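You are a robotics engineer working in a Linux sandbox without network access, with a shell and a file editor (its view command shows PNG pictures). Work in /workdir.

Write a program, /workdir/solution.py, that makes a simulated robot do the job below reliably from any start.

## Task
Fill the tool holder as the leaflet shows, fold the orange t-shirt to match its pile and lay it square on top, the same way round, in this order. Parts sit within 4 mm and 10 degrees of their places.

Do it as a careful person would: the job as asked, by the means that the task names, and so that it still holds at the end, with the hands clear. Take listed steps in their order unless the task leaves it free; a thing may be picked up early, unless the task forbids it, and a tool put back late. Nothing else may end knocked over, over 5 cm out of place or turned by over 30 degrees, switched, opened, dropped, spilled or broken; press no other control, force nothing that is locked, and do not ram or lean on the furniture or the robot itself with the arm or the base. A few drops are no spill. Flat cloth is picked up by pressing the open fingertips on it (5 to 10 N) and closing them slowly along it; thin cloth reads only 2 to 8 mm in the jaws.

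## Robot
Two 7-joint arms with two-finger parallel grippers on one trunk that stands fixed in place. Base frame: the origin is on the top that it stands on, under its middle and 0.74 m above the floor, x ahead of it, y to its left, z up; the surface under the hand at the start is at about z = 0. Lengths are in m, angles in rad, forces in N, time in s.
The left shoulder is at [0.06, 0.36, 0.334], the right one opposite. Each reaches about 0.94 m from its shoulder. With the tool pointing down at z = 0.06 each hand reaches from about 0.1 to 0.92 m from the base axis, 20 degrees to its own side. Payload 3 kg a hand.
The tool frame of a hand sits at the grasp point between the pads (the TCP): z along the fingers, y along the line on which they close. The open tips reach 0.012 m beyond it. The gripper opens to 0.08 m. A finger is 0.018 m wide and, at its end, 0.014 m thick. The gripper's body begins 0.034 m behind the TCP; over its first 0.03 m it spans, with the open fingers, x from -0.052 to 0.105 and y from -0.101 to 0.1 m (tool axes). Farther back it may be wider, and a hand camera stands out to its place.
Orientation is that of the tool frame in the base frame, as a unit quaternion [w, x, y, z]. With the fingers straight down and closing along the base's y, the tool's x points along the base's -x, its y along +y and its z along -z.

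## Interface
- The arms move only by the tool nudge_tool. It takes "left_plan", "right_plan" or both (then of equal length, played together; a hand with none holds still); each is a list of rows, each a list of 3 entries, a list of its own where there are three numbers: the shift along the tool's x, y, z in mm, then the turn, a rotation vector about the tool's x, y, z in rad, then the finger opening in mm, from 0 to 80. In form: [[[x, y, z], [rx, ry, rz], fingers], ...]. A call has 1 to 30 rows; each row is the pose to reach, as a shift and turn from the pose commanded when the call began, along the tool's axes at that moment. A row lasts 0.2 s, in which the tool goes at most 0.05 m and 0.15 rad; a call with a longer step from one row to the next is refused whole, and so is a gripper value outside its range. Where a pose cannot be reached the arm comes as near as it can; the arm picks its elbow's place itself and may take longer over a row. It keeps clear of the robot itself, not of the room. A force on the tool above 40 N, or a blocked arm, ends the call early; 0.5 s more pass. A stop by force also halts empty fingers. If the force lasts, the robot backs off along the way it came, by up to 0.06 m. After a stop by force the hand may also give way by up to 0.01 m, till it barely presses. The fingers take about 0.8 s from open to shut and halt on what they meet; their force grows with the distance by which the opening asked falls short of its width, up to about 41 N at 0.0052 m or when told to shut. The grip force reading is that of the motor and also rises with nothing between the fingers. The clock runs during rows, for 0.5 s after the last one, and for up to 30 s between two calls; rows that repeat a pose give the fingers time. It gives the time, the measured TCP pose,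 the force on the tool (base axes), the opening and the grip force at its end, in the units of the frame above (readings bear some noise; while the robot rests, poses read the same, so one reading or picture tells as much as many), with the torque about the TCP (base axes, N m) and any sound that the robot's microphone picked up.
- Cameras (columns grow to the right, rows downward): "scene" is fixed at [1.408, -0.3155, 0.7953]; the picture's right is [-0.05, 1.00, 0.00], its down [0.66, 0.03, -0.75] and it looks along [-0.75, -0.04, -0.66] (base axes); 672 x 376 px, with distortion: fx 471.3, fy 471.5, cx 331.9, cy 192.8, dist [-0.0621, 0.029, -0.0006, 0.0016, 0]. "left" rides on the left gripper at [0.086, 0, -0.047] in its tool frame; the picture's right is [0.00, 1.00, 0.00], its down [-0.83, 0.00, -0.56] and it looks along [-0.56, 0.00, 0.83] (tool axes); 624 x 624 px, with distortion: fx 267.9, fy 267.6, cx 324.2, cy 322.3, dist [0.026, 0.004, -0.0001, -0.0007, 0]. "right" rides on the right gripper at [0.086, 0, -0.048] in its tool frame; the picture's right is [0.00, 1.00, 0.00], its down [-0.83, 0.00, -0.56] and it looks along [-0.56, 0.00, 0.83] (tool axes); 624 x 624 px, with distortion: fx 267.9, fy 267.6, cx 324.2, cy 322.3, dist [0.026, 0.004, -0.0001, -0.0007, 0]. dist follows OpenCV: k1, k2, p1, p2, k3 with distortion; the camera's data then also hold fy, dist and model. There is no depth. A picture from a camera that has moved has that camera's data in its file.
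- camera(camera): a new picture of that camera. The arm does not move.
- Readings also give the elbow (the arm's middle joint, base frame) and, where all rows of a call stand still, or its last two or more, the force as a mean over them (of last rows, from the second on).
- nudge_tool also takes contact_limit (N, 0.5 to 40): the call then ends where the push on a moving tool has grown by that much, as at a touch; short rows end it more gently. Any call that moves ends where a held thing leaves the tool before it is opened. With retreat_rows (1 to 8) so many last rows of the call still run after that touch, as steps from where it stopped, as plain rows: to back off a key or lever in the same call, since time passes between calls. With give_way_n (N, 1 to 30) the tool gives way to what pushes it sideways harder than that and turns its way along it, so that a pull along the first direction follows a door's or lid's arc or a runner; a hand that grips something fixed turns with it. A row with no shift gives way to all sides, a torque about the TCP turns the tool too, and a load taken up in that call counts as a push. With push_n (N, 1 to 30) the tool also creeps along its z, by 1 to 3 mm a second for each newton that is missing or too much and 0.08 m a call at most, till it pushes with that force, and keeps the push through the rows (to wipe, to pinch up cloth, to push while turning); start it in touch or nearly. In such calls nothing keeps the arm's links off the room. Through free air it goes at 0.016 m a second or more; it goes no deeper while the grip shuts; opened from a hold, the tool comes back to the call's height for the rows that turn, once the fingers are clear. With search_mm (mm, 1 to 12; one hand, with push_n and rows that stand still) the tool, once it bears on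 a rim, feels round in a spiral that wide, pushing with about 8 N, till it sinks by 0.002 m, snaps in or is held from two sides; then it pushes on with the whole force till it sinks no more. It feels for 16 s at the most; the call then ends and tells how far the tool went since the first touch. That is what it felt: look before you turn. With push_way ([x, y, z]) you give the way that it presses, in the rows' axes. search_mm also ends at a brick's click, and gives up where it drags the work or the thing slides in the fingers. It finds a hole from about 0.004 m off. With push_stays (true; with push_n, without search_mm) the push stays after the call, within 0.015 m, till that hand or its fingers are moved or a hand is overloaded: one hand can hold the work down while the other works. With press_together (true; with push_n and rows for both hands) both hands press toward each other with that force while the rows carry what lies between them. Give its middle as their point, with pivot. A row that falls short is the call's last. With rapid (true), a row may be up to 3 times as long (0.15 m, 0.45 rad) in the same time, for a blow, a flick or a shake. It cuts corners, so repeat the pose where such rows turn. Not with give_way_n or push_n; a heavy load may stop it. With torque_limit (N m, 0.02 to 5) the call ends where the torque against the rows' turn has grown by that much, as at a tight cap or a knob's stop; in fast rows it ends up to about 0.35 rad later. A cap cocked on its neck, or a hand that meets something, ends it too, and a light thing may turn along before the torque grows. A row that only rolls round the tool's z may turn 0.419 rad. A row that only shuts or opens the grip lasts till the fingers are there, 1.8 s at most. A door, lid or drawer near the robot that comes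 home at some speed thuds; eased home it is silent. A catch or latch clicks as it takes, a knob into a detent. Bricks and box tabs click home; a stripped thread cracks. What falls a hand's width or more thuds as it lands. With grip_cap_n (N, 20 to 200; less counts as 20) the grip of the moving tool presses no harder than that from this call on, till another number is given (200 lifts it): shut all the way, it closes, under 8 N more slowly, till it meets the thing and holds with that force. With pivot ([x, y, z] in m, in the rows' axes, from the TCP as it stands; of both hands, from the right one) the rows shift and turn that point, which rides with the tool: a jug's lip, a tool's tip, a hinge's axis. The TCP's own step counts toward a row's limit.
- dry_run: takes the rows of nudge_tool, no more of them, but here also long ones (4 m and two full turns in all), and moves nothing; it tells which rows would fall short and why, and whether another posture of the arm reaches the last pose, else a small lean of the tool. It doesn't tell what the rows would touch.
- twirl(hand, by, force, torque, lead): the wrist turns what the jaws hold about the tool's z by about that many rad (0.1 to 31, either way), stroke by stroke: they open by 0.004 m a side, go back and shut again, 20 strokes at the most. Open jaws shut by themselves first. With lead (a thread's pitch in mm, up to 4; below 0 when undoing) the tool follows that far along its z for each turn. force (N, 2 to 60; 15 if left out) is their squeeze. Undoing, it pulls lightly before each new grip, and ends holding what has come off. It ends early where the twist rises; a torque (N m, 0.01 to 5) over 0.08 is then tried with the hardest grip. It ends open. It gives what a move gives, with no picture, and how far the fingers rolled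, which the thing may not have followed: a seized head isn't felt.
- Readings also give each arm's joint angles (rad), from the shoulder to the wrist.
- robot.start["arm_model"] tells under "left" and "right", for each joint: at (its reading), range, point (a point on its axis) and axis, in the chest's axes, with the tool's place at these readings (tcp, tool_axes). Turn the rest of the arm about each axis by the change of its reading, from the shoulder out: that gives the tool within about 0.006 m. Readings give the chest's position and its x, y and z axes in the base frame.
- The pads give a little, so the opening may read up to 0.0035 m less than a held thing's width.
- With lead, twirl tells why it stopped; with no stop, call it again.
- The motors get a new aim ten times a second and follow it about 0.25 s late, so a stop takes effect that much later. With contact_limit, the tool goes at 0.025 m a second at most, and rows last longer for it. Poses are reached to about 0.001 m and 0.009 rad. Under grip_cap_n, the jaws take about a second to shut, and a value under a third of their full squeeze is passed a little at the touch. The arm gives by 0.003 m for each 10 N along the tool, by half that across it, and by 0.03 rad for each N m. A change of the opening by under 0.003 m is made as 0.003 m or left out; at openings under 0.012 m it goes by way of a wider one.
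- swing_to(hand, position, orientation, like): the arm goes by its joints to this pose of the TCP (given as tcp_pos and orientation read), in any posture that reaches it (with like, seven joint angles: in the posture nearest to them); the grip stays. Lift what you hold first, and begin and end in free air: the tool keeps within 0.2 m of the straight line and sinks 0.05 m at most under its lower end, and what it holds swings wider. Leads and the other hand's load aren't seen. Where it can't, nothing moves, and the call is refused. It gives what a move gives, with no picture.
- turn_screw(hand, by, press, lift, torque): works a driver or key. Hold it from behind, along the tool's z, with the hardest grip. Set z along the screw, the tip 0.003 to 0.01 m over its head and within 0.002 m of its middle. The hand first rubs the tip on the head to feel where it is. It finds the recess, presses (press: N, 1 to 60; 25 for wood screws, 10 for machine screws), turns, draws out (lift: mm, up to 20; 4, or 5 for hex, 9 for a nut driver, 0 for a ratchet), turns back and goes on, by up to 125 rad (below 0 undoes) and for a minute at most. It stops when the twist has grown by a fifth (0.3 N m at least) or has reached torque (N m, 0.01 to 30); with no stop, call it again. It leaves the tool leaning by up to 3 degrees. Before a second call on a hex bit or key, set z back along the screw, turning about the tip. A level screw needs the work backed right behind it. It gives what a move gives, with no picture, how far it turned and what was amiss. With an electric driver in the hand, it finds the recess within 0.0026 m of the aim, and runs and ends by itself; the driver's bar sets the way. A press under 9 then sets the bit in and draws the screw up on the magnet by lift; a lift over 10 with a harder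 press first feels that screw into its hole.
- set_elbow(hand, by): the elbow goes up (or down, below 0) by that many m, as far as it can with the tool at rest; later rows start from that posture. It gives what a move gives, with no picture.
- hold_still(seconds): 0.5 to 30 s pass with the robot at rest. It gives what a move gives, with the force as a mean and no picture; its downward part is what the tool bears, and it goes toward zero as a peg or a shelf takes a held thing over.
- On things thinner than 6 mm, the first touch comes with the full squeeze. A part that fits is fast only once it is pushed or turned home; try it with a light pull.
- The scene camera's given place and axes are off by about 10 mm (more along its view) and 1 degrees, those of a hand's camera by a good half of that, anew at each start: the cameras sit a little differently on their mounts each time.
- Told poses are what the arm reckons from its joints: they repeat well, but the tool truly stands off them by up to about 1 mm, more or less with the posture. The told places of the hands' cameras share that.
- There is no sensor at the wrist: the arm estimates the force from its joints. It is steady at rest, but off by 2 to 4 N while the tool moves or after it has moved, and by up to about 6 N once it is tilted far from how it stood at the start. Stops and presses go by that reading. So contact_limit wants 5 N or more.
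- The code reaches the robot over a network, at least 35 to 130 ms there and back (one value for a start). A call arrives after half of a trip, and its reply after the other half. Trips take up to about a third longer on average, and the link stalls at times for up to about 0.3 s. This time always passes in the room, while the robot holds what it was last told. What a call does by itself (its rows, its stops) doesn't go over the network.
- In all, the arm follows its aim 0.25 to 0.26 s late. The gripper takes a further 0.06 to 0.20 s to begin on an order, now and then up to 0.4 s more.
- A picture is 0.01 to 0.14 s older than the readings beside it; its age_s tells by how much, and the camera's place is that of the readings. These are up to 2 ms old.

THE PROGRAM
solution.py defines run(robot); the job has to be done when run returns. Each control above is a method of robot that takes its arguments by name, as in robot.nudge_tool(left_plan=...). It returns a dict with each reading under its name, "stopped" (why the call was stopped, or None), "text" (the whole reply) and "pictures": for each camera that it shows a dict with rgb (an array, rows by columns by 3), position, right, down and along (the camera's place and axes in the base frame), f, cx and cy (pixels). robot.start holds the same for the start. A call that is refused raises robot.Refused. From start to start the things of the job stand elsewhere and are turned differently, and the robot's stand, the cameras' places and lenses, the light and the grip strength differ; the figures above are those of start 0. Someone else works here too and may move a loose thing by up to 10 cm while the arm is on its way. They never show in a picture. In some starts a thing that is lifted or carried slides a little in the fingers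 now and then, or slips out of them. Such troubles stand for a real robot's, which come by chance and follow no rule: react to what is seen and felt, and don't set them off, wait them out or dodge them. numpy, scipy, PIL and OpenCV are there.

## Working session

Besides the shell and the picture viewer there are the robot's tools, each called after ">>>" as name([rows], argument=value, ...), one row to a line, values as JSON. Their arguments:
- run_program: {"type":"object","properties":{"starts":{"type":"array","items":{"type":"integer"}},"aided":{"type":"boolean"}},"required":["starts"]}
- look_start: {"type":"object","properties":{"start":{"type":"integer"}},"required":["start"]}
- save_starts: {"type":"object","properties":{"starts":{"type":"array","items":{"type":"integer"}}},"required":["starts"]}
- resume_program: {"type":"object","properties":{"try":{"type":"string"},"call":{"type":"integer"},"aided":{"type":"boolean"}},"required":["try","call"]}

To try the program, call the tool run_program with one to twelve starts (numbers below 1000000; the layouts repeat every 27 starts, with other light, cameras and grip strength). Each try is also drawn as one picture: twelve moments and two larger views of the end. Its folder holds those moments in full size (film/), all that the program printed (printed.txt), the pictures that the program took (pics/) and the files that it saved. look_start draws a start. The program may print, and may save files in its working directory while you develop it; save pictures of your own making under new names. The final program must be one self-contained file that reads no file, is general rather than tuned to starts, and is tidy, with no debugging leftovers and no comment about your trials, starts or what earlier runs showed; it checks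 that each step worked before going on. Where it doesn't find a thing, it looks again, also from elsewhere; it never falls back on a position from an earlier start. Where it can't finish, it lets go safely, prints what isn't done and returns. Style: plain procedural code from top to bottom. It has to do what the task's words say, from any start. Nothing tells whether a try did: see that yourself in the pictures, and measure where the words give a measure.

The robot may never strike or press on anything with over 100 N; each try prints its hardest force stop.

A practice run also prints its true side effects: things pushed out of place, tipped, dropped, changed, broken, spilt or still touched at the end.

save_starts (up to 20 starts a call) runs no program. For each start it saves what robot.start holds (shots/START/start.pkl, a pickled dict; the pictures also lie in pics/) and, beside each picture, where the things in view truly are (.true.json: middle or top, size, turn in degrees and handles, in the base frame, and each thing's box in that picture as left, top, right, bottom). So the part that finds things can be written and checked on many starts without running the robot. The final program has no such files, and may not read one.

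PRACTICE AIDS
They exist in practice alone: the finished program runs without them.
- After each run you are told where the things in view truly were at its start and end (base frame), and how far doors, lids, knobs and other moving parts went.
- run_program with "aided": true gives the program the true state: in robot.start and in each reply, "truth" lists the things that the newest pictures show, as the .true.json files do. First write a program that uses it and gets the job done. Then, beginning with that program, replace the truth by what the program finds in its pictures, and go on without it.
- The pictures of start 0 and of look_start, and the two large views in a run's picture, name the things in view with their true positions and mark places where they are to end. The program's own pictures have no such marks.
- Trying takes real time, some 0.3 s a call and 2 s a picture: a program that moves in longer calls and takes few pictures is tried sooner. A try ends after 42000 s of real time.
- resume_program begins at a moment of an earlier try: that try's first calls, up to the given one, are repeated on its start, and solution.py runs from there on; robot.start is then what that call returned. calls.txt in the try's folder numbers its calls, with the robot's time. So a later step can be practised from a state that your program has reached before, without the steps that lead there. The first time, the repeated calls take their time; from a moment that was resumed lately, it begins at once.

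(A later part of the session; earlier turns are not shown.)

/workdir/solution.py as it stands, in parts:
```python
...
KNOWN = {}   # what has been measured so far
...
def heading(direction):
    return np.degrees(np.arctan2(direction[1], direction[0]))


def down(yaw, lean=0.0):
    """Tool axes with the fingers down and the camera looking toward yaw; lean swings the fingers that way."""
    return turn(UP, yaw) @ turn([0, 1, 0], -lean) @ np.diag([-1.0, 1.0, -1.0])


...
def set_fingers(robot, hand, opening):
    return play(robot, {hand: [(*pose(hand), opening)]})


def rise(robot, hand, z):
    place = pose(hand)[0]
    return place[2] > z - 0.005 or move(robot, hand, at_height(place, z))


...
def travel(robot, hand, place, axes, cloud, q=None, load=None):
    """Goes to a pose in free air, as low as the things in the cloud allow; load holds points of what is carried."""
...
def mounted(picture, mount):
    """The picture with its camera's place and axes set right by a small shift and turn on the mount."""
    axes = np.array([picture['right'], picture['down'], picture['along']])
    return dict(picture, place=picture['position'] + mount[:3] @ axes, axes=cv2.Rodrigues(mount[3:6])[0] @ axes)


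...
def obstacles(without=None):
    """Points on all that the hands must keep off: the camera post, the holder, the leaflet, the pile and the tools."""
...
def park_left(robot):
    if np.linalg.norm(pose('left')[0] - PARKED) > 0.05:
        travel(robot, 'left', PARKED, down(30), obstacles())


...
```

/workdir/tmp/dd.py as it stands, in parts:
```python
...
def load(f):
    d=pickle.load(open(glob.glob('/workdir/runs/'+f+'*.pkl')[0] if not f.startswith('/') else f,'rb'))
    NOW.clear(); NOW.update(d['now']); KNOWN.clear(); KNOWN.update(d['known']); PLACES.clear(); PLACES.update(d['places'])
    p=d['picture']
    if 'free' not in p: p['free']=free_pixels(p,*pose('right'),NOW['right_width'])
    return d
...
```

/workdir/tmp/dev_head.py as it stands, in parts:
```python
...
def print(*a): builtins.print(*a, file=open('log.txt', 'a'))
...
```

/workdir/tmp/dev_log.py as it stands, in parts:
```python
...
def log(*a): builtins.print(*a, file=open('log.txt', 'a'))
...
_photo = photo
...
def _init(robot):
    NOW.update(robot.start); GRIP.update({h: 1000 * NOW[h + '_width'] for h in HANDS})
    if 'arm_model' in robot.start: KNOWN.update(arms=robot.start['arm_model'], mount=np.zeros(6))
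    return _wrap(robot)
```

View /workdir/tmp/o.png

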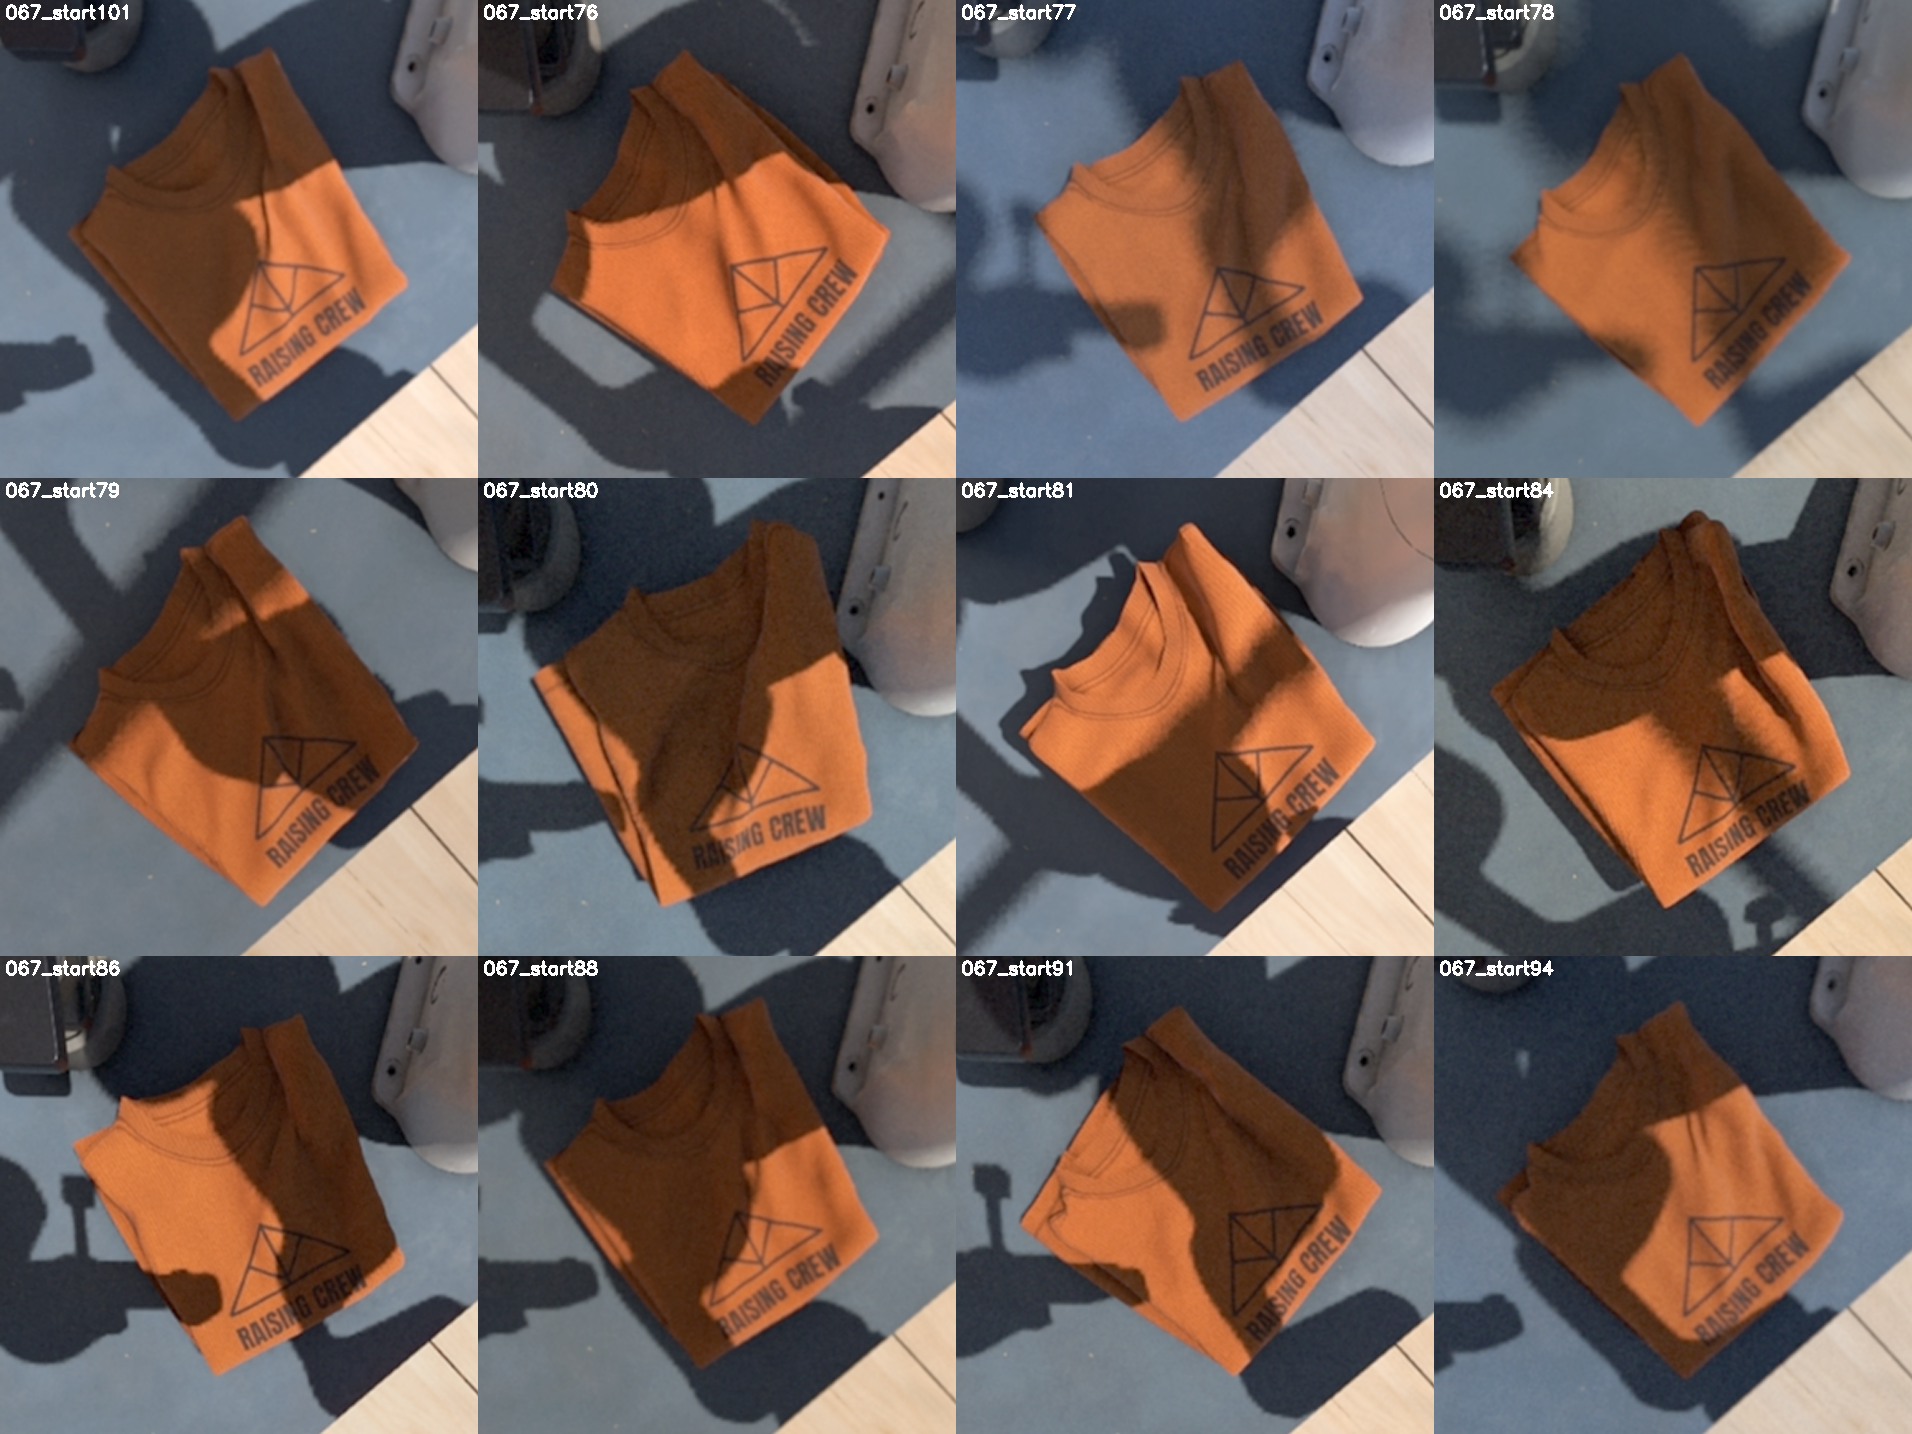

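```bash
cd /workdir; ls runs/067_start80 runs/067_start80/pics | head -80; cat runs/067_start80/printed.txt; grep -n "fold_collar\|draw_onto\|turn_round\|PHOTO\|STATE" runs/067_start80/log.txt | tail -70 | cut -c1-220
```

```text
runs/067_start80:
00_find_holder.pkl
01_find_holder.pkl
02_find_holder.pkl
03_find_holder.pkl
04_look_round.pkl
05_pick_up.pkl
06_look_round.pkl
07_pick_up.pkl
08_look_round.pkl
09_pick_up.pkl
10_look_round.pkl
11_pick_up.pkl
12_look_round.pkl
13_pick_up.pkl
14_look_round.pkl
15_pick_up.pkl
16_look_round.pkl
17_find_shirts.pkl
18_look_down.pkl
19_look_down.pkl
20_look_down.pkl
21_look_down.pkl
22_look_down.pkl
23_look_down.pkl
24_look_down.pkl
25_look_down.pkl
26_look_down.pkl
27_look_down.pkl
calls.txt
film
film.png
log.txt
pics
printed.txt
solution.py
state_210_measure_pile.pkl
state_214_measure_shirt.pkl
state_231_measure_shirt.pkl
state_247_measure_shirt.pkl
state_258_measure_shirt.pkl
state_275_measure_shirt.pkl
state_279_measure_pile.pkl
state_292_measure_shirt.pkl
state_311_measure_shirt.pkl

runs/067_start80/pics:
000_left.json
000_left.png
000_right.json
000_right.png
000_scene.json
000_scene.png
005_right.json
005_right.png
008_right.json
008_right.png
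012_right.json
012_right.png
015_right.json
015_right.png
022_right.json
022_right.png
029_right.json
029_right.png
056_right.json
056_right.png
062_right.json
062_right.png
087_right.json
087_right.png
093_right.json
093_right.png
138_right.json
138_right.png
143_right.json
143_right.png
165_right.json
165_right.png
170_right.json
The holder is filled and the shirt lies folded on its pile.
236:231 PHOTO 20 look_down None
237:STATE measure_shirt 231
252:247 PHOTO 21 look_down None
253:STATE measure_shirt 247
265:258 PHOTO 22 look_down None
266:STATE measure_shirt 258
267:259 405.4 fold_collar:1221>pinch_edges:1106>set_fingers:215 | r [0.4713, -0.0124, 0.379] F[0.2, -1.1, 0.9] w0.0429
268:260 408.1 fold_collar:1221>pinch_edges:1107>travel:259>swing:226 | r [0.4431, -0.089, 0.1939] F[0.8, -1.8, 1.9] w0.0429
269:261 410.8 fold_collar:1221>pinch_edges:1107>travel:259>swing:226 | r [0.3288, -0.2867, 0.0639] F[0.6, -1.8, -0.2] w0.0429
270:262 411.6 fold_collar:1221>pinch_edges:1107>travel:259>move:211 | r [0.3284, -0.2857, 0.0637] F[0.0, -2.0, 0.0] w0.0429
271:263 412.7 fold_collar:1221>pinch_edges:1106>set_fingers:215 | l [0.4007, 0.5496, 0.2501] F[1.6, -0.8, 0.0] w0.0435
272:264 416.6 fold_collar:1221>pinch_edges:1107>travel:259>swing:226 | l [0.2041, -0.1664, 0.0638] F[0.5, -0.3, 1.5] w0.0435
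273:265 417.4 fold_collar:1221>pinch_edges:1107>travel:259>move:211 | l [0.2042, -0.1661, 0.064] F[0.6, -0.4, 1.7] w0.0435
274:266 422.2 fold_collar:1221>pinch_edges:1109 | l [0.2191, -0.1519, 0.0174] F[0.7, -2.9, 6.7] w0.0043 | r [0.3445, -0.2706, 0.017] F[-1.0, -1.2, 8.3] w0.0046
275:267 426.8 fold_collar:1229>go:1078 | l [0.5045, 0.1538, 0.0335] F[0.7, -3.9, -0.2] w0.0041 | r [0.6373, 0.0281, 0.0356] F[-2.3, 1.4, 3.0] w0.0041
276:269 429.7 fold_collar:1230>stroke_out:1140 | l [0.5043, 0.1534, 0.0939] F[0.1, -0.4, -1.7] w0.0751 | r [0.6371, 0.0274, 0.0947] F[-0.4, -2.3, 0.8] w0.0754
277:270 430.6 fold_collar:1231>measure_shirt:1061>look_down:1017>set_fingers:215 | r [0.6374, 0.0276, 0.0952] F[0.0, -1.6, 1.4] w0.08
278:271 433.2 fold_collar:1231>measure_shirt:1061>look_down:1020>park_left:1012>travel:259>swing:226 | l [0.3992, 0.5506, 0.2495] F[2.3, -1.2, -0.2] w0.0751
279:272 434.0 fold_collar:1231>measure_shirt:1061>look_down:1020>park_left:1012>travel:259>move:211 | l [0.4011, 0.5498, 0.2499] F[1.4, -0.7, -0.2] w0.0751
280:273 437.1 fold_collar:1231>measure_shirt:1061>look_down:1021>travel:259>swing:226 | r [0.5548, 0.0698, 0.3794] F[1.0, -1.7, 0.1] w0.08
281:274 437.9 fold_collar:1231>measure_shirt:1061>look_down:1021>travel:259>move:211 | r [0.5557, 0.0704, 0.3781] F[0.8, -1.9, 0.8] w0.08
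282:275 PHOTO 23 look_down None
283:STATE measure_shirt 275
287:279 PHOTO 24 look_down None
288:STATE measure_pile 279
289:280 443.5 turn_round:1250>slide:1147>set_fingers:215 | r [0.2274, 0.1712, 0.3788] F[1.5, -0.8, 1.0] w0.08
290:281 446.0 turn_round:1250>slide:1148>travel:259>swing:226 | r [0.5118, 0.0265, 0.0651] F[0.5, -0.7, 1.0] w0.08
291:282 446.7 turn_round:1250>slide:1148>travel:259>move:211 | r [0.5123, 0.0274, 0.0651] F[0.1, -1.4, 1.9] w0.08
292:283 447.5 turn_round:1250>slide:1150>move:211 | r [0.5116, 0.0266, 0.0375] F[0.6, -1.1, 0.5] w0.08
293:284 449.3 turn_round:1250>slide:1151>move:211 | r [0.5124, 0.0275, 0.0239] F[0.3, -1.8, 3.1] w0.08
295:285 455.9 turn_round:1250>slide:1153 | r [0.3038, -0.1243, 0.0227] F[-0.9, -1.5, 6.9] w0.08
296:286 458.7 turn_round:1250>slide:1153 | r [0.304, -0.1234, 0.0229] F[1.0, 0.0, 7.9] w0.0798
297:287 459.8 turn_round:1250>slide:1154>rise:220>move:211 | r [0.3041, -0.125, 0.0781] F[0.6, -0.3, 2.0] w0.08
298:288 460.5 turn_round:1251>measure_shirt:1061>look_down:1017>set_fingers:215 | r [0.3041, -0.1246, 0.0783] F[0.7, -0.3, 2.0] w0.08
299:289 463.2 turn_round:1251>measure_shirt:1061>look_down:1021>travel:259>swing:226 | r [0.3812, -0.1017, 0.1919] F[1.7, -0.2, 0.4] w0.08
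300:290 465.8 turn_round:1251>measure_shirt:1061>look_down:1021>travel:259>swing:226 | r [0.3517, -0.0766, 0.3794] F[1.2, -0.1, 0.9] w0.08
301:291 466.6 turn_round:1251>measure_shirt:1061>look_down:1021>travel:259>move:211 | r [0.352, -0.0769, 0.3779] F[-0.2, -1.4, 0.9] w0.08
302:292 PHOTO 25 look_down None
303:STATE measure_shirt 292
304:293 468.1 draw_onto_pile:1316>pinch_edges:1106>set_fingers:215 | r [0.3521, -0.0768, 0.378] F[-0.1, -1.4, 0.9] w0.0641
305:294 470.5 draw_onto_pile:1316>pinch_edges:1107>travel:259>swing:226 | r [0.1842, -0.089, 0.0667] F[2.8, -0.1, 1.3] w0.0641
306:295 471.2 draw_onto_pile:1316>pinch_edges:1107>travel:259>move:211 | r [0.1845, -0.0887, 0.0668] F[2.8, 0.0, 1.3] w0.0641
307:296 472.2 draw_onto_pile:1316>pinch_edges:1106>set_fingers:215 | l [0.4011, 0.5498, 0.2499] F[1.7, -0.9, -0.3] w0.049
308:297 475.2 draw_onto_pile:1316>pinch_edges:1107>travel:259>swing:226 | l [0.3555, -0.0121, 0.069] F[-0.5, 1.0, -1.9] w0.049
309:298 476.0 draw_onto_pile:1316>pinch_edges:1107>travel:259>move:211 | l [0.3545, -0.0113, 0.0689] F[-0.2, 0.4, -2.3] w0.049
310:299 480.3 draw_onto_pile:1316>pinch_edges:1109 | l [0.3392, -0.0304, 0.0225] F[2.0, 1.4, 2.5] w0.0072 | r [0.2035, -0.1124, 0.0216] F[-1.2, 1.2, 7.4] w0.0061
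311:300 481.1 draw_onto_pile:1321>move:211 | l [0.3392, -0.0302, 0.0324] F[1.1, -0.1, 0.9] w0.007
312:302 488.5 draw_onto_pile:1322>stroke_out:1140 | l [0.3452, -0.0229, 0.0933] F[0.1, -0.7, -2.1] w0.0754
313:303 489.8 draw_onto_pile:1321>move:211 | r [0.2035, -0.1135, 0.0311] F[0.8, -0.9, 2.7] w0.0049
314:305 492.6 draw_onto_pile:1322>stroke_out:1140 | r [0.1968, -0.1054, 0.0907] F[0.1, 0.5, 1.3] w0.0751
315:306 493.6 draw_onto_pile:1323>measure_shirt:1061>look_down:1017>set_fingers:215 | r [0.1968, -0.1054, 0.0907] F[0.1, 0.4, 1.2] w0.08
316:307 496.8 draw_onto_pile:1323>measure_shirt:1061>look_down:1020>park_left:1012>travel:259>swing:226 | l [0.3998, 0.5506, 0.2497] F[1.8, -1.2, 0.1] w0.0754
317:308 497.5 draw_onto_pile:1323>measure_shirt:1061>look_down:1020>park_left:1012>travel:259>move:211 | l [0.4001, 0.5492, 0.2501] F[1.2, -1.3, 0.2] w0.0754
318:309 499.8 draw_onto_pile:1323>measure_shirt:1061>look_down:1021>travel:259>swing:226 | r [0.3481, -0.0773, 0.379] F[0.1, -0.3, -1.0] w0.08
319:310 500.5 draw_onto_pile:1323>measure_shirt:1061>look_down:1021>travel:259>move:211 | r [0.348, -0.0771, 0.3785] F[0.4, -0.4, -0.6] w0.08
320:311 PHOTO 26 look_down None
321:STATE measure_shirt 311
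322:312 501.9 draw_onto_pile:1316>pinch_edges:1106>set_fingers:215 | r [0.3481, -0.0771, 0.3795] F[-0.3, -0.2, -0.8] w0.0699
323:313 504.2 draw_onto_pile:1316>pinch_edges:1107>travel:259>swing:226 | r [0.1865, -0.0924, 0.0664] F[1.2, -0.6, 1.0] w0.0699
324:314 505.0 draw_onto_pile:1316>pinch_edges:1107>travel:259>move:211 | r [0.1874, -0.093, 0.0671] F[-0.2, 0.0, 0.1] w0.0699
325:315 506.2 draw_onto_pile:1316>pinch_edges:1106>set_fingers:215 | l [0.3999, 0.5494, 0.2503] F[0.6, -1.2, 0.4] w0.0493
326:316 509.1 draw_onto_pile:1316>pinch_edges:1107>travel:259>swing:226 | l [0.3517, -0.0121, 0.0688] F[1.4, 0.2, -1.7] w0.0493
327:317 509.9 draw_onto_pile:1316>pinch_edges:1107>travel:259>move:211 | l [0.3523, -0.0113, 0.0698] F[0.9, 0.1, -1.7] w0.0493
328:318 514.3 draw_onto_pile:1316>pinch_edges:1109 | l [0.3361, -0.0296, 0.022] F[0.4, -1.0, 1.3] w0.0078 | r [0.2086, -0.119, 0.0215] F[-0.8, -1.4, 5.0] w0.0067
329:320 519.5 draw_onto_pile:1318>land_on_pile:1300>go:1078 | l [0.2043, 0.2562, 0.0757] F[2.7, -0.6, -1.2] w0.0078 | r [0.0726, 0.1782, 0.0723] F[-0.8, -1.4, 2.4] w0.0061
330:322 522.4 draw_onto_pile:1318>land_on_pile:1301>stroke_out:1140 | l [0.213, 0.261, 0.1357] F[-0.2, -1.9, -3.1] w0.0751
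331:323 524.3 draw_onto_pile:1318>land_on_pile:1302>move:211 | l [0.3684, 0.1692, 0.1849] F[0.2, -0.2, -2.6] w0.0751
332:325 527.1 draw_onto_pile:1318>land_on_pile:1303>stroke_out:1140 | r [0.0654, 0.1853, 0.1321] F[0.0, -1.9, 2.2] w0.0751
333:326 528.7 draw_onto_pile:1318>land_on_pile:1304>move:211 | r [0.1642, 0.1216, 0.1827] F[0.5, -0.7, 0.1] w0.0751
339:332 PHOTO 27 look_down None
```

```bash
cd /workdir; cat > tmp/seq.py <<'E'
import sys,glob,cv2,numpy as np
rows=[]
N=int(sys.argv[1])
for r in sys.argv[2:]:
    fs=sorted(glob.glob(f'/workdir/runs/{r}/pics/*_right.png'))[-N:]
    ims=[]
    for f in fs:
        im=cv2.imread(f)
        hsv=cv2.cvtColor(im,cv2.COLOR_BGR2HSV); m=((hsv[...,0]<14)&(hsv[...,1]>170)&(hsv[...,2]>30)).astype(np.uint8); m[480:]=0
        n,l,st,c=cv2.connectedComponentsWithStats(m)
        ks=[k for k in range(1,n) if st[k,4]>2500]
        k=min(ks,key=lambda k:np.hypot(c[k][0]-324,c[k][1]-260)); x,y=c[k].astype(int)
        s=int(max(st[k,2],st[k,3])*1.1)
        crop=cv2.getRectSubPix(im,(s,s),(float(st[k,0]+st[k,2]/2),float(st[k,1]+st[k,3]/2)))
        crop=cv2.resize(crop,(1900//N,1900//N),interpolation=cv2.INTER_CUBIC)
        crop=(255*(crop/255.)**0.65).astype(np.uint8)
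        cv2.putText(crop,r[-7:]+' '+f.split('/')[-1][:3],(5,18),0,0.6,(255,255,255),2); ims.append(crop)
    rows.append(np.hstack(ims))
cv2.imwrite('/workdir/tmp/o.png',np.vstack(rows))
E
python3 tmp/seq.py 6 067_start80 067_start84 067_start76 067_start91
```

```text
(no output)
```

View /workdir/tmp/o.png

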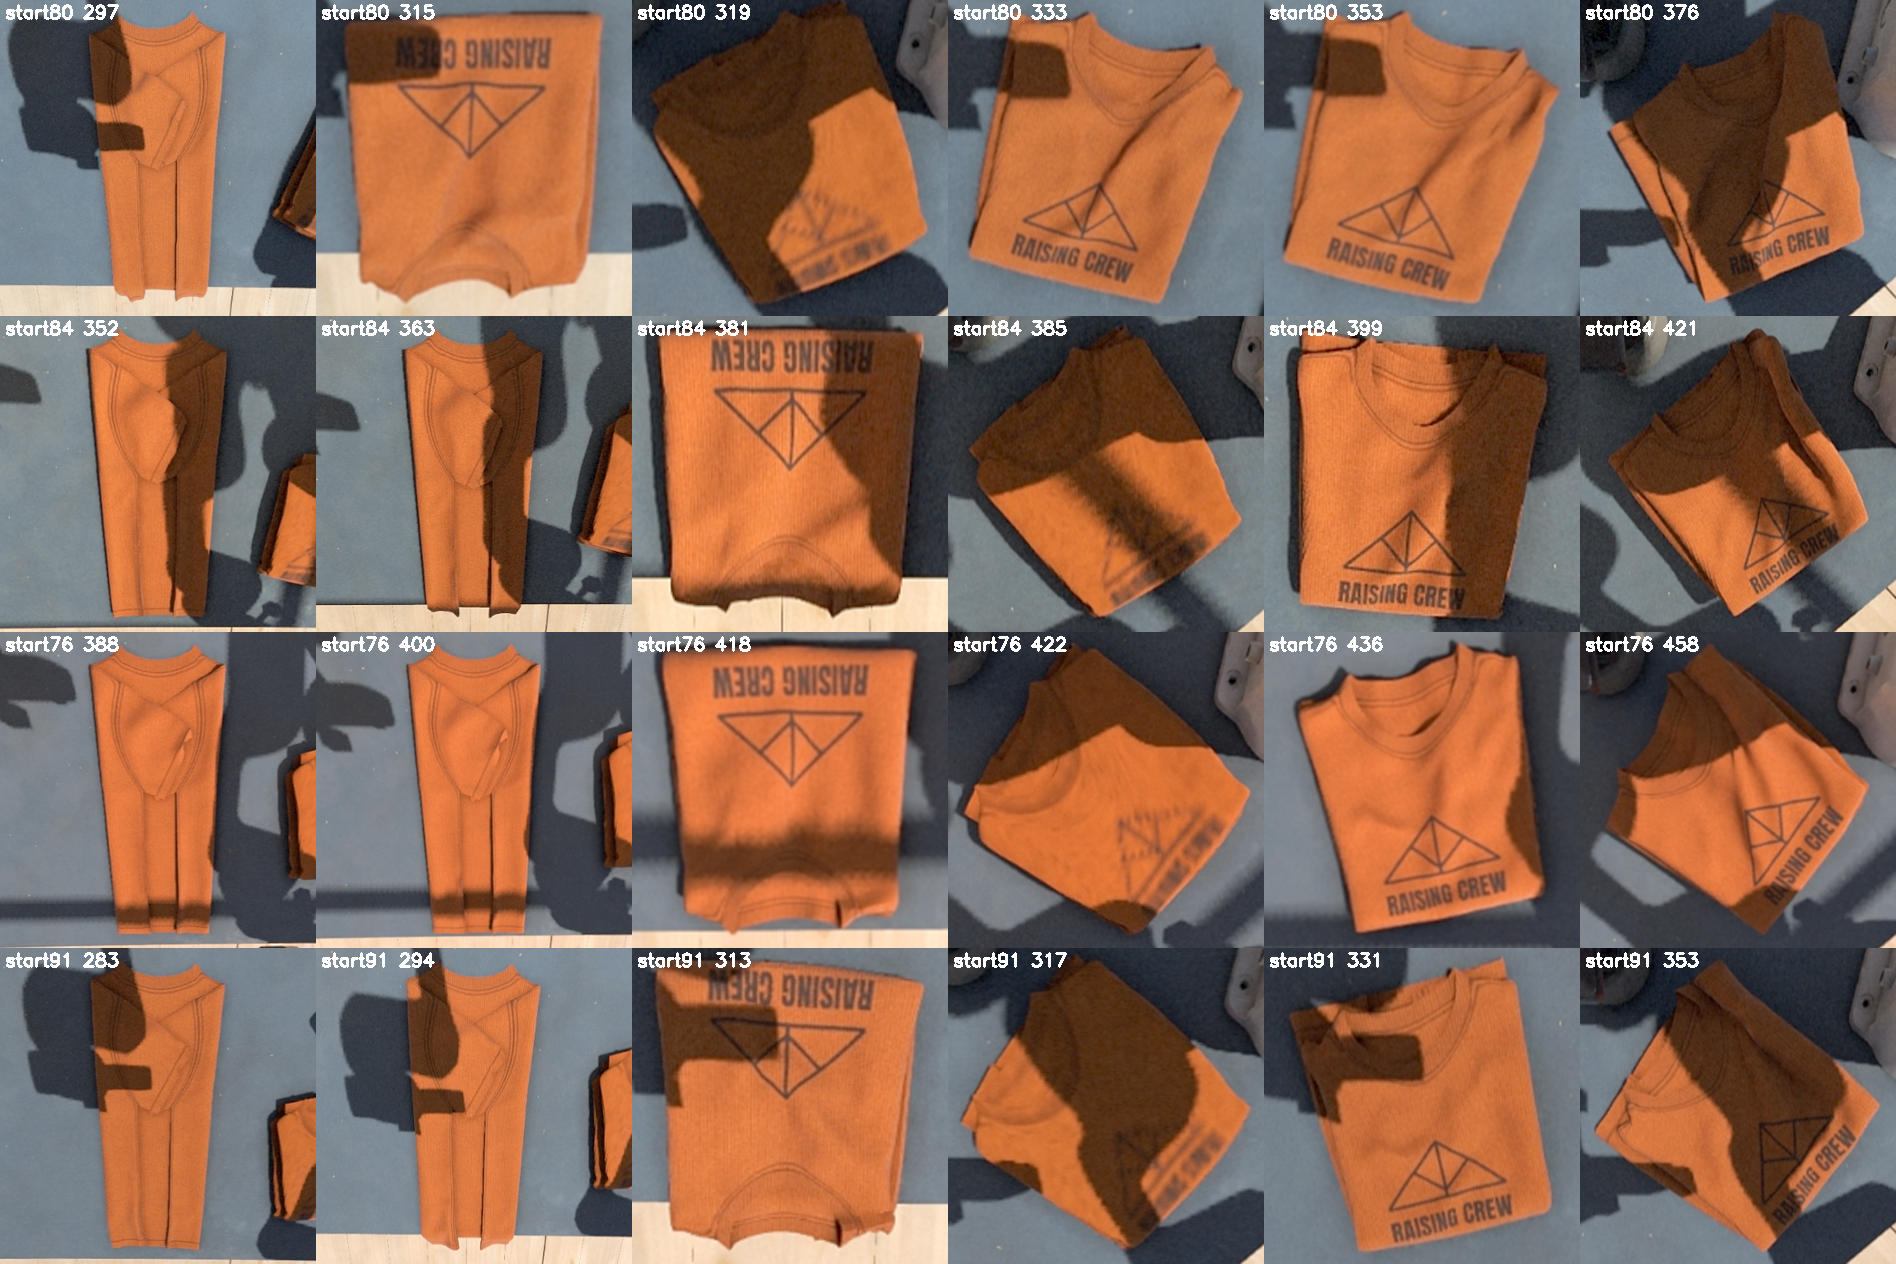

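```bash
cd /workdir; ls runs/067_start84/film; python3 -c "
import cv2;print(cv2.imread('runs/067_start84/film.png').shape)
import glob
for f in sorted(glob.glob('runs/067_start84/film/*'))[-3:]: print(f, cv2.imread(f).shape if f.endswith('png') or f.endswith('jpg') else '')"
```

```text
00_0s.png
01_23s.png
02_63s.png
03_90s.png
04_114s.png
05_143s.png
06_192s.png
07_243s.png
08_307s.png
09_380s.png
10_494s.png
11_610s.png
(1000, 1280, 3)
runs/067_start84/film/09_380s.png (400, 640, 3)
runs/067_start84/film/10_494s.png (400, 640, 3)
runs/067_start84/film/11_610s.png (400, 640, 3)
```

View /workdir/runs/067_start84/film.png

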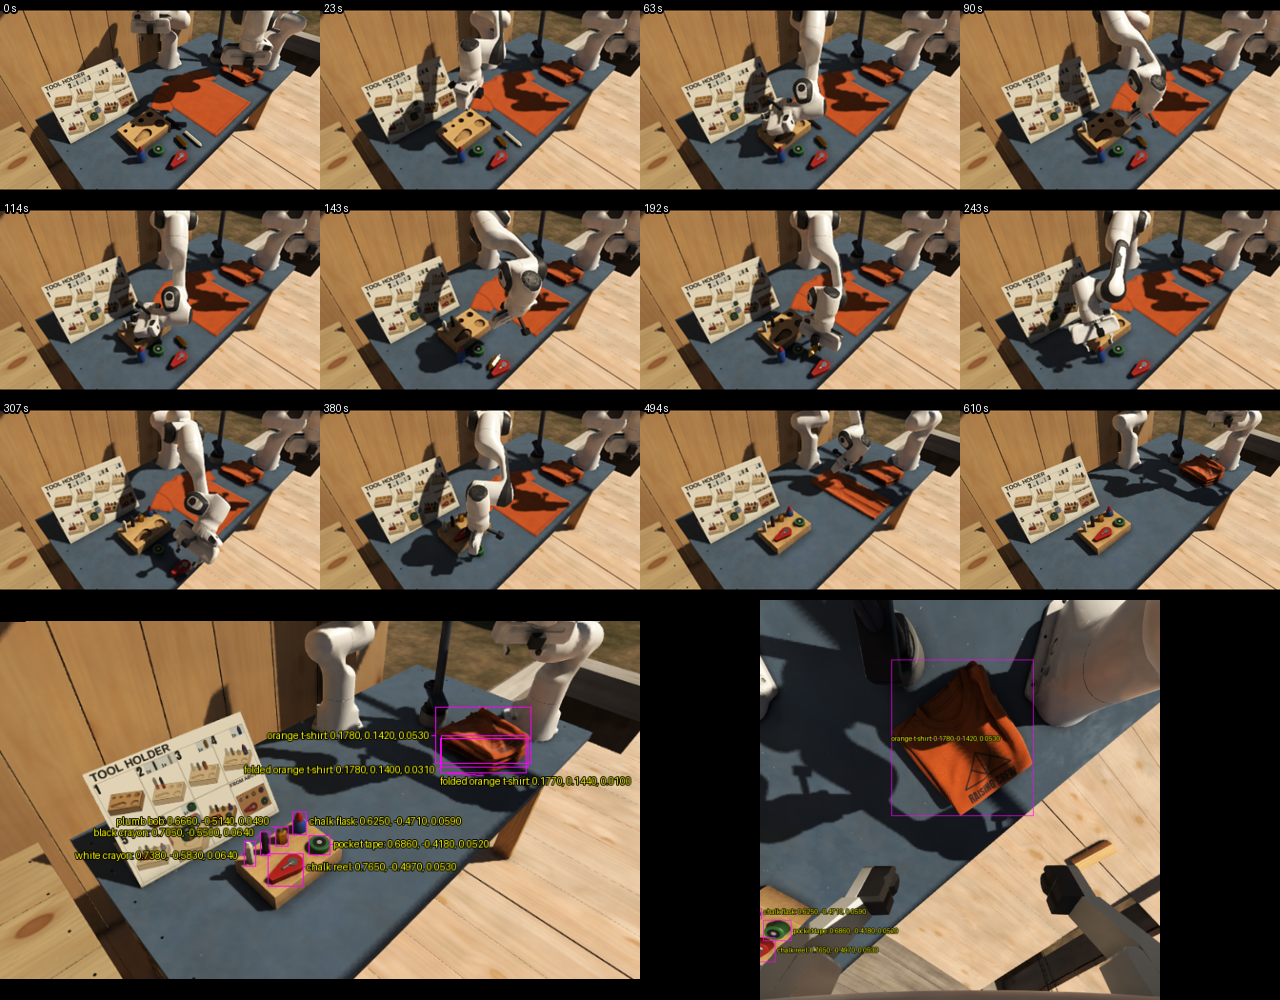

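```bash
cd /workdir; cat tmp/dev_post.py | head -40; cat tmp/mk.sh; cat tmp/sv.py; tail -30 runs/067_start84/calls.txt | cut -c1-150; python3 - <<'E'
import json,glob
f=sorted(glob.glob('/workdir/shots/0/pics/*scene*.true.json')+glob.glob('/workdir/shots/0/*scene*.true.json'))[0]
for t in json.load(open(f)):
    if 'shirt' in str(t): print(t)
E
grep -n "def obstacles" -A28 src/c_find.py; grep -n "def camera_post" -A14 src/*.py
```

```text
def run(robot):
    robot = _init(robot)
    move(robot, 'right', np.array([0.6, -0.3, 0.3]))
    travel(robot, 'left', np.array([0.45, 0.42, 0.4]), down(225, 40), obstacles())
    set_fingers(robot, 'right', 0)
    for k in (18, 5, 11, 6, 9):
        u, v, yaw = _PILES[k]; m, sq = u * EU + v * EV, turn(UP, 45 + yaw); KNOWN['pile'] = m, sq, None
        p = m + sq @ [-0.078, 0.059 - 0.33, 0.08]
        ok = travel(robot, 'right', p, sq @ down(8, -8), camera_post())
        print('pile', k, ok, NOW['right_joint angles'])
        ways = landing_ways({h: pose(h) for h in HANDS}, {'left': np.array([0.082, 0.062, 0]), 'right': np.array([-0.078, 0.059, 0])}, 0.003)
        for w in ways['right'][1:]:
            ok = play(robot, rows_through({'right': [w]}, 0.02), contact_limit=12)
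            print('    ', ok, NOW['right_joint angles'], NOW['right_contact_force'], arm_room('right', np.array([NOW['right_joint angles']]), camera_post()))
            if not ok: break
        if ok:
            ok = move(robot, 'right', w[0] + 0.035 * outward_of(w[1]), contact_limit=12)
            print('   s', ok, NOW['right_joint angles'], NOW['right_contact_force'], arm_room('right', np.array([NOW['right_joint angles']]), camera_post()))
        peek(robot, 'k%d' % k, ('left', 'scene'))
        move(robot, 'right', pose('right')[0] + sq @ [0.1, -0.2, 0.05], sq @ down(8, -8))
#!/bin/bash
cd /workdir; cat src/[a-y]_*.py tmp/dev_head.py tmp/dev_cloth.py $1 > solution.py; python3 -m pyflakes solution.py 2>/dev/null | head; python3 -c "import ast;ast.parse(open('solution.py').read())"
from dd import *
EU=np.array([1,1,0])/2**.5; EV=np.array([-1,1,0])/2**.5
def B(u,v,z=0.): return np.multiply.outer(u,EU)+np.multiply.outer(v,EV)+np.multiply.outer(z,UP)
def uv(p): p=np.asarray(p); return np.stack([p[...,:2]@EU[:2],p[...,:2]@EV[:2]],-1)
def oldpic(f):
    r=pickle.load(open(glob.glob('/workdir/runs/'+f+'*.pkl')[0],'rb')); p=list(r['pictures'].values())[0]
    p.setdefault('fy',p['f']); return mounted(p,np.zeros(6))
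def top(p,u0,u1,v0,v1,z=0.01,res=0.001,lines=True):
    "columns = u, rows = -v"
    g=grid(np.arange(u0,u1,res),np.arange(v1,v0,-res)); im=sample(p['rgb'],project(p,B(g[...,0],g[...,1],z+0*g[...,0]))).copy()
    if lines:
        for u in np.arange(np.ceil(u0*10)/10,u1,0.1):
            x=int((u-u0)/res); im[::6,x]=255; cv2.putText(im,'%.1f'%u,(x+2,12),0,0.4,(255,255,0))
        for v in np.arange(np.ceil(v0*10)/10,v1,0.1):
            y=min(int((v1-v)/res),len(im)-1); im[y,::6]=255; cv2.putText(im,'%.1f'%v,(2,y-2),0,0.4,(255,255,0))
    return im
def hcat(ims):
    h=max(i.shape[0] for i in ims); return np.hstack([np.pad(i,((0,h-i.shape[0]),(0,4),(0,0))) for i in ims])
def vcat(ims):
    h=max(i.shape[1] for i in ims); return np.vstack([np.pad(i,((0,4),(0,h-i.shape[1]),(0,0))) for i in ims])
346 556.7 s nudge_tool
347 563.3 s nudge_tool
348 565.4 s nudge_tool
349 566.5 s nudge_tool
350 567.3 s nudge_tool
351 569.9 s swing_to
352 572.5 s swing_to
353 573.3 s nudge_tool
354 573.7 s camera
355 574.9 s nudge_tool
356 577.3 s swing_to
357 578.1 s nudge_tool
358 579.2 s nudge_tool
359 582.1 s swing_to
360 582.9 s nudge_tool
361 587.3 s nudge_tool
362 587.4 s dry_run
363 592.8 s nudge_tool
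364 592.9 s dry_run
365 595.7 s nudge_tool
366 597.7 s nudge_tool
367 597.8 s dry_run
368 600.5 s nudge_tool
369 602.1 s nudge_tool
370 603.1 s nudge_tool
371 605.8 s swing_to
372 606.6 s nudge_tool
373 608.6 s swing_to
374 609.4 s nudge_tool
375 609.7 s camera
84:def obstacles(without=None):
85-    """Points on all that the hands must keep off: the camera post, the holder, the leaflet, the pile and the tools."""
86-    clouds = [camera_post()]
87-    if 'holder' in KNOWN:
88-        top = at_height(grid(np.linspace(-1, 1, 17), np.linspace(-1, 1, 23)).reshape(-1, 2), 1.0) * BLOCK
89-        y, z = grid(np.arange(-0.35, 0.24, 0.02), np.arange(0, 0.28, 0.02)).reshape(-1, 2).T
90-        clouds += [on_holder(top), on_holder(np.c_[-0.115 - 0.6 * z, y, z])]
91-    if 'pile' in KNOWN:
92-        clouds += [at_height(KNOWN['pile'][0] + ring(radius, 0), 0.045) for radius in (0.04, 0.08, 0.12)]
93-    return np.vstack(clouds + [tool_points(name) @ axes.T + foot for name, (foot, axes) in PLACES.items() if name != without])
94-
95-
96-def find_holder(robot):
97-    """Finds the holder and, from several views of it, how the camera sits on the hand."""
98-    for x, y, yaw in LOOKOUTS:
99-        travel(robot, 'right', np.array([x, y, 0.25]), down(yaw), obstacles())
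100-        pictures = [photo(robot)]
101-        score, holder = spot_holder(pictures[0], np.array([x, y]), 0.25, np.radians(np.arange(0, 360, 5)))
102-        if score < 0.6:
103-            continue
104-        KNOWN['holder'] = holder
105-        for side in (-90, 0, 90):
106-            travel(robot, 'right', at_height(holder, 0.16), down(np.degrees(holder[2]) + side), obstacles())
107-            pictures.append(photo(robot))
108-        mount, holder, share = calibrate(pictures, holder)
109-        if share > 0.5:
110-            KNOWN.update(mount=mount, holder=holder, bench=bench_tone(pictures[0]))
111-            return
112-    raise RuntimeError('the holder was not found')
src/c_find.py:79:def camera_post():
src/c_find.py-80-    foot = [ring(0.046, z, 12) + [0.006, -0.002, 0] for z in (0, 0.03, 0.06, 0.09)]
src/c_find.py-81-    return np.vstack(foot + [ring(0.02, z, 8) + [0.004 - 0.225 * z, 0, 0] for z in np.arange(0.1, 0.8, 0.025)])
src/c_find.py-82-
src/c_find.py-83-
src/c_find.py-84-def obstacles(without=None):
src/c_find.py-85-    """Points on all that the hands must keep off: the camera post, the holder, the leaflet, the pile and the tools."""
src/c_find.py-86-    clouds = [camera_post()]
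src/c_find.py-87-    if 'holder' in KNOWN:
src/c_find.py-88-        top = at_height(grid(np.linspace(-1, 1, 17), np.linspace(-1, 1, 23)).reshape(-1, 2), 1.0) * BLOCK
src/c_find.py-89-        y, z = grid(np.arange(-0.35, 0.24, 0.02), np.arange(0, 0.28, 0.02)).reshape(-1, 2).T
src/c_find.py-90-        clouds += [on_holder(top), on_holder(np.c_[-0.115 - 0.6 * z, y, z])]
src/c_find.py-91-    if 'pile' in KNOWN:
src/c_find.py-92-        clouds += [at_height(KNOWN['pile'][0] + ring(radius, 0), 0.045) for radius in (0.04, 0.08, 0.12)]
src/c_find.py-93-    return np.vstack(clouds + [tool_points(name) @ axes.T + foot for name, (foot, axes) in PLACES.items() if name != without])
```

```bash
cd /workdir; cat > tmp/dev_res.py <<'E'

import glob, os
def _load(robot):
    best = None
    for f in glob.glob('/workdir/runs/06[7-9]_*/log.txt') + glob.glob('/workdir/runs/0[7-9]*/log.txt'):
        if not glob.glob(os.path.dirname(f) + '/00_find_holder.pkl'): continue
        for line in open(f):
            w = line.split()
            m = re.search(r'\| ([lr]) (\[[^\]]*\])', line)
            if m and w[0].isdigit():
                hand = dict(l='left', r='right')[m[1]]
                d = abs(float(w[1]) - robot.start['clock']) / 200 + np.linalg.norm(np.array(eval(m[2])) - robot.start[hand + '_tcp_pos'])
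                if best is None or d < best[0]: best = d, os.path.dirname(f), int(w[0])
    d, folder, call = best
    states = [f for f in sorted(glob.glob(folder + '/state_*')) if int(os.path.basename(f)[6:9]) <= call + 1]
    KNOWN.update(pickle.load(open(states[-1], 'rb'))['known'])
    shirts = [f for f in states if 'shirt' in f]
    shirt = pickle.load(open(shirts[-1], 'rb'))['known']['_shirt'] if shirts else None
    log('RESUME', d, folder, call, states[-1])
    return _init(robot), shirt

def side_views(robot, tag):
    m, sq, _ = KNOWN['pile']; h = heading(sq[:, 0])
    travel(robot, 'right', m + sq @ [0.05, -0.3, 0.25], down(h + 45), obstacles())
    set_fingers(robot, 'left', 80)
    travel(robot, 'left', m + sq @ [0.2, 0, 0.135], down(h + 180, 35), obstacles())
    time.sleep(0.3)
    p = robot.camera(camera='left')['pictures']['left']
    pickle.dump((mounted(p, np.zeros(6)), KNOWN['pile']), open(f'side_{tag}_a.pkl', 'wb'))
    park_left(robot)
    set_fingers(robot, 'right', 80)
    travel(robot, 'right', m + sq @ [0, -0.19, 0.135], down(h + 90, 35), obstacles())
    pickle.dump((_photo(robot), KNOWN['pile']), open(f'side_{tag}_b.pkl', 'wb'))
    rise(robot, 'right', 0.25)
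E
cat > tmp/dev_x.py <<'E'

def run(robot):
    robot, shirt = _load(robot)
    side_views(robot, 'end')
E
cat > tmp/res.sh <<'E'
#!/bin/bash
cd /workdir; cat src/[a-z]_*.py tmp/dev_log.py tmp/dev_res.py $1 > solution.py; python3 -c "import ast;ast.parse(open('solution.py').read())"
E
bash tmp/res.sh tmp/dev_x.py; for r in runs/067*; do echo $r $(tail -1 $r/calls.txt) $(ls $r | grep state_ | tail -4); done
```

```text
runs/067_start101 317 523.6 s camera state_262_measure_shirt.pkl state_279_measure_shirt.pkl state_283_measure_pile.pkl state_296_measure_shirt.pkl
runs/067_start76 412 647.3 s camera state_357_measure_shirt.pkl state_374_measure_shirt.pkl state_378_measure_pile.pkl state_391_measure_shirt.pkl
runs/067_start77 339 538.8 s camera state_276_measure_shirt.pkl state_301_measure_shirt.pkl state_305_measure_pile.pkl state_318_measure_shirt.pkl
runs/067_start78 333 544.1 s camera state_278_measure_shirt.pkl state_295_measure_shirt.pkl state_299_measure_pile.pkl state_312_measure_shirt.pkl
runs/067_start79 319 505.2 s camera state_264_measure_shirt.pkl state_281_measure_shirt.pkl state_285_measure_pile.pkl state_298_measure_shirt.pkl
runs/067_start80 332 536.5 s camera state_275_measure_shirt.pkl state_279_measure_pile.pkl state_292_measure_shirt.pkl state_311_measure_shirt.pkl
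runs/067_start81 316 517.6 s camera state_259_measure_shirt.pkl state_276_measure_shirt.pkl state_280_measure_pile.pkl state_293_measure_shirt.pkl
runs/067_start84 375 609.7 s camera state_320_measure_shirt.pkl state_337_measure_shirt.pkl state_341_measure_pile.pkl state_354_measure_shirt.pkl
runs/067_start86 336 546.0 s camera state_279_measure_shirt.pkl state_296_measure_shirt.pkl state_300_measure_pile.pkl state_313_measure_shirt.pkl
runs/067_start88 302 500.3 s camera state_247_measure_shirt.pkl state_264_measure_shirt.pkl state_268_measure_pile.pkl state_281_measure_shirt.pkl
runs/067_start91 312 499.5 s camera state_257_measure_shirt.pkl state_274_measure_shirt.pkl state_278_measure_pile.pkl state_291_measure_shirt.pkl
runs/067_start94 328 542.3 s camera state_273_measure_shirt.pkl state_290_measure_shirt.pkl state_294_measure_pile.pkl state_307_measure_shirt.pkl
```

>>> resume_program(try="067_start84", call=374, aided=true)

```text
start 84: the program ran to its end; ended at 634 s after 15 calls; force stops 0; side effects: none; picture: runs/068_start84/film.png
truly, at the start (base frame, m): chalk reel middle [0.875, -0.331, 0.016], turned 138.0 degrees; pocket tape middle [0.825, -0.422, 0.015], turned 147.0 degrees; plumb bob middle [0.768, -0.311, 0.013], turned 125.0 degrees; white crayon middle [0.749, -0.253, 0.009], turned 130.0 degrees; black crayon middle [0.645, -0.344, 0.009], turned 133.0 degrees; chalk flask middle [0.867, -0.498, 0.051], turned 106.0 degrees; orange t-shirt middle [0.418, -0.19, 0.002], its own corners (two of the hem, then the upper outer ends) [[0.473, 0.122, 0.002], [0.73, -0.136, 0.003], [0.522, -0.474, 0.003], [0.134, -0.086, 0.003]], the middle of its top edge [0.259, -0.349, 0.002], 100% lying open; tool holder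 leaflet middle [0.578, -0.757, 0.133], turned 131.0 degrees
truly, at the end (base frame, m): chalk reel middle [0.765, -0.497, 0.053], turned 135.0 degrees; pocket tape middle [0.686, -0.418, 0.052], turned 47.0 degrees; plumb bob middle [0.666, -0.514, 0.049], turned 79.0 degrees; white crayon middle [0.738, -0.583, 0.064], turned 5.0 degrees; black crayon middle [0.705, -0.55, 0.064], turned -17.0 degrees; chalk flask middle [0.625, -0.471, 0.059], turned 36.0 degrees; orange t-shirt middle [0.178, 0.142, 0.053], its own corners (two of the hem, then the upper outer ends) [[0.102, 0.04, 0.048], [0.053, 0.108, 0.053], [0.142, 0.207, 0.051], [0.128, 0.159, 0.064]], the middle of its top edge [0.078, 0.086, 0.048], 28% lying open; folded orange t-shirt middle [0.178, 0.14, 0.031], turned 127.0 degrees; folded orange t-shirt middle [0.177, 0.144, 0.01], turned 124.0 degrees
```

>>> resume_program(try="067_start101", call=316, aided=true)

```text
start 101: the program ran to its end; ended at 548 s after 15 calls; force stops 0; side effects: none; picture: runs/069_start101/film.png
truly, at the start (base frame, m): chalk reel middle [0.899, -0.338, 0.016], turned 124.0 degrees; pocket tape middle [0.83, -0.418, 0.015], turned 136.0 degrees; plumb bob middle [0.756, -0.33, 0.013], turned 136.0 degrees; white crayon middle [0.718, -0.298, 0.009], turned 142.0 degrees; black crayon middle [0.655, -0.277, 0.009], turned 142.0 degrees; chalk flask middle [0.872, -0.481, 0.051], turned 133.0 degrees; orange t-shirt middle [0.418, -0.19, 0.002], its own corners (two of the hem, then the upper outer ends) [[0.473, 0.122, 0.002], [0.73, -0.136, 0.003], [0.522, -0.474, 0.003], [0.134, -0.086, 0.003]], the middle of its top edge [0.259, -0.349, 0.002], 100% lying open; tool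 holder leaflet middle [0.537, -0.767, 0.133], turned 140.0 degrees
truly, at the end (base frame, m): chalk reel middle [0.765, -0.497, 0.053], turned 135.0 degrees; pocket tape middle [0.685, -0.418, 0.052], turned 17.0 degrees; plumb bob middle [0.667, -0.515, 0.049], turned -42.0 degrees; white crayon middle [0.74, -0.584, 0.064], turned -3.0 degrees; black crayon middle [0.706, -0.551, 0.064], turned -11.0 degrees; chalk flask middle [0.626, -0.47, 0.059], turned 113.0 degrees; orange t-shirt middle [0.206, 0.139, 0.053], its own corners (two of the hem, then the upper outer ends) [[0.139, 0.042, 0.05], [0.107, 0.096, 0.053], [0.157, 0.185, 0.051], [0.153, 0.157, 0.06]], the middle of its top edge [0.109, 0.075, 0.049], 27% lying open; folded orange t-shirt middle [0.202, 0.133, 0.031], turned 127.0 degrees; folded orange t-shirt middle [0.202, 0.137, 0.01], turned 125.0 degrees
```

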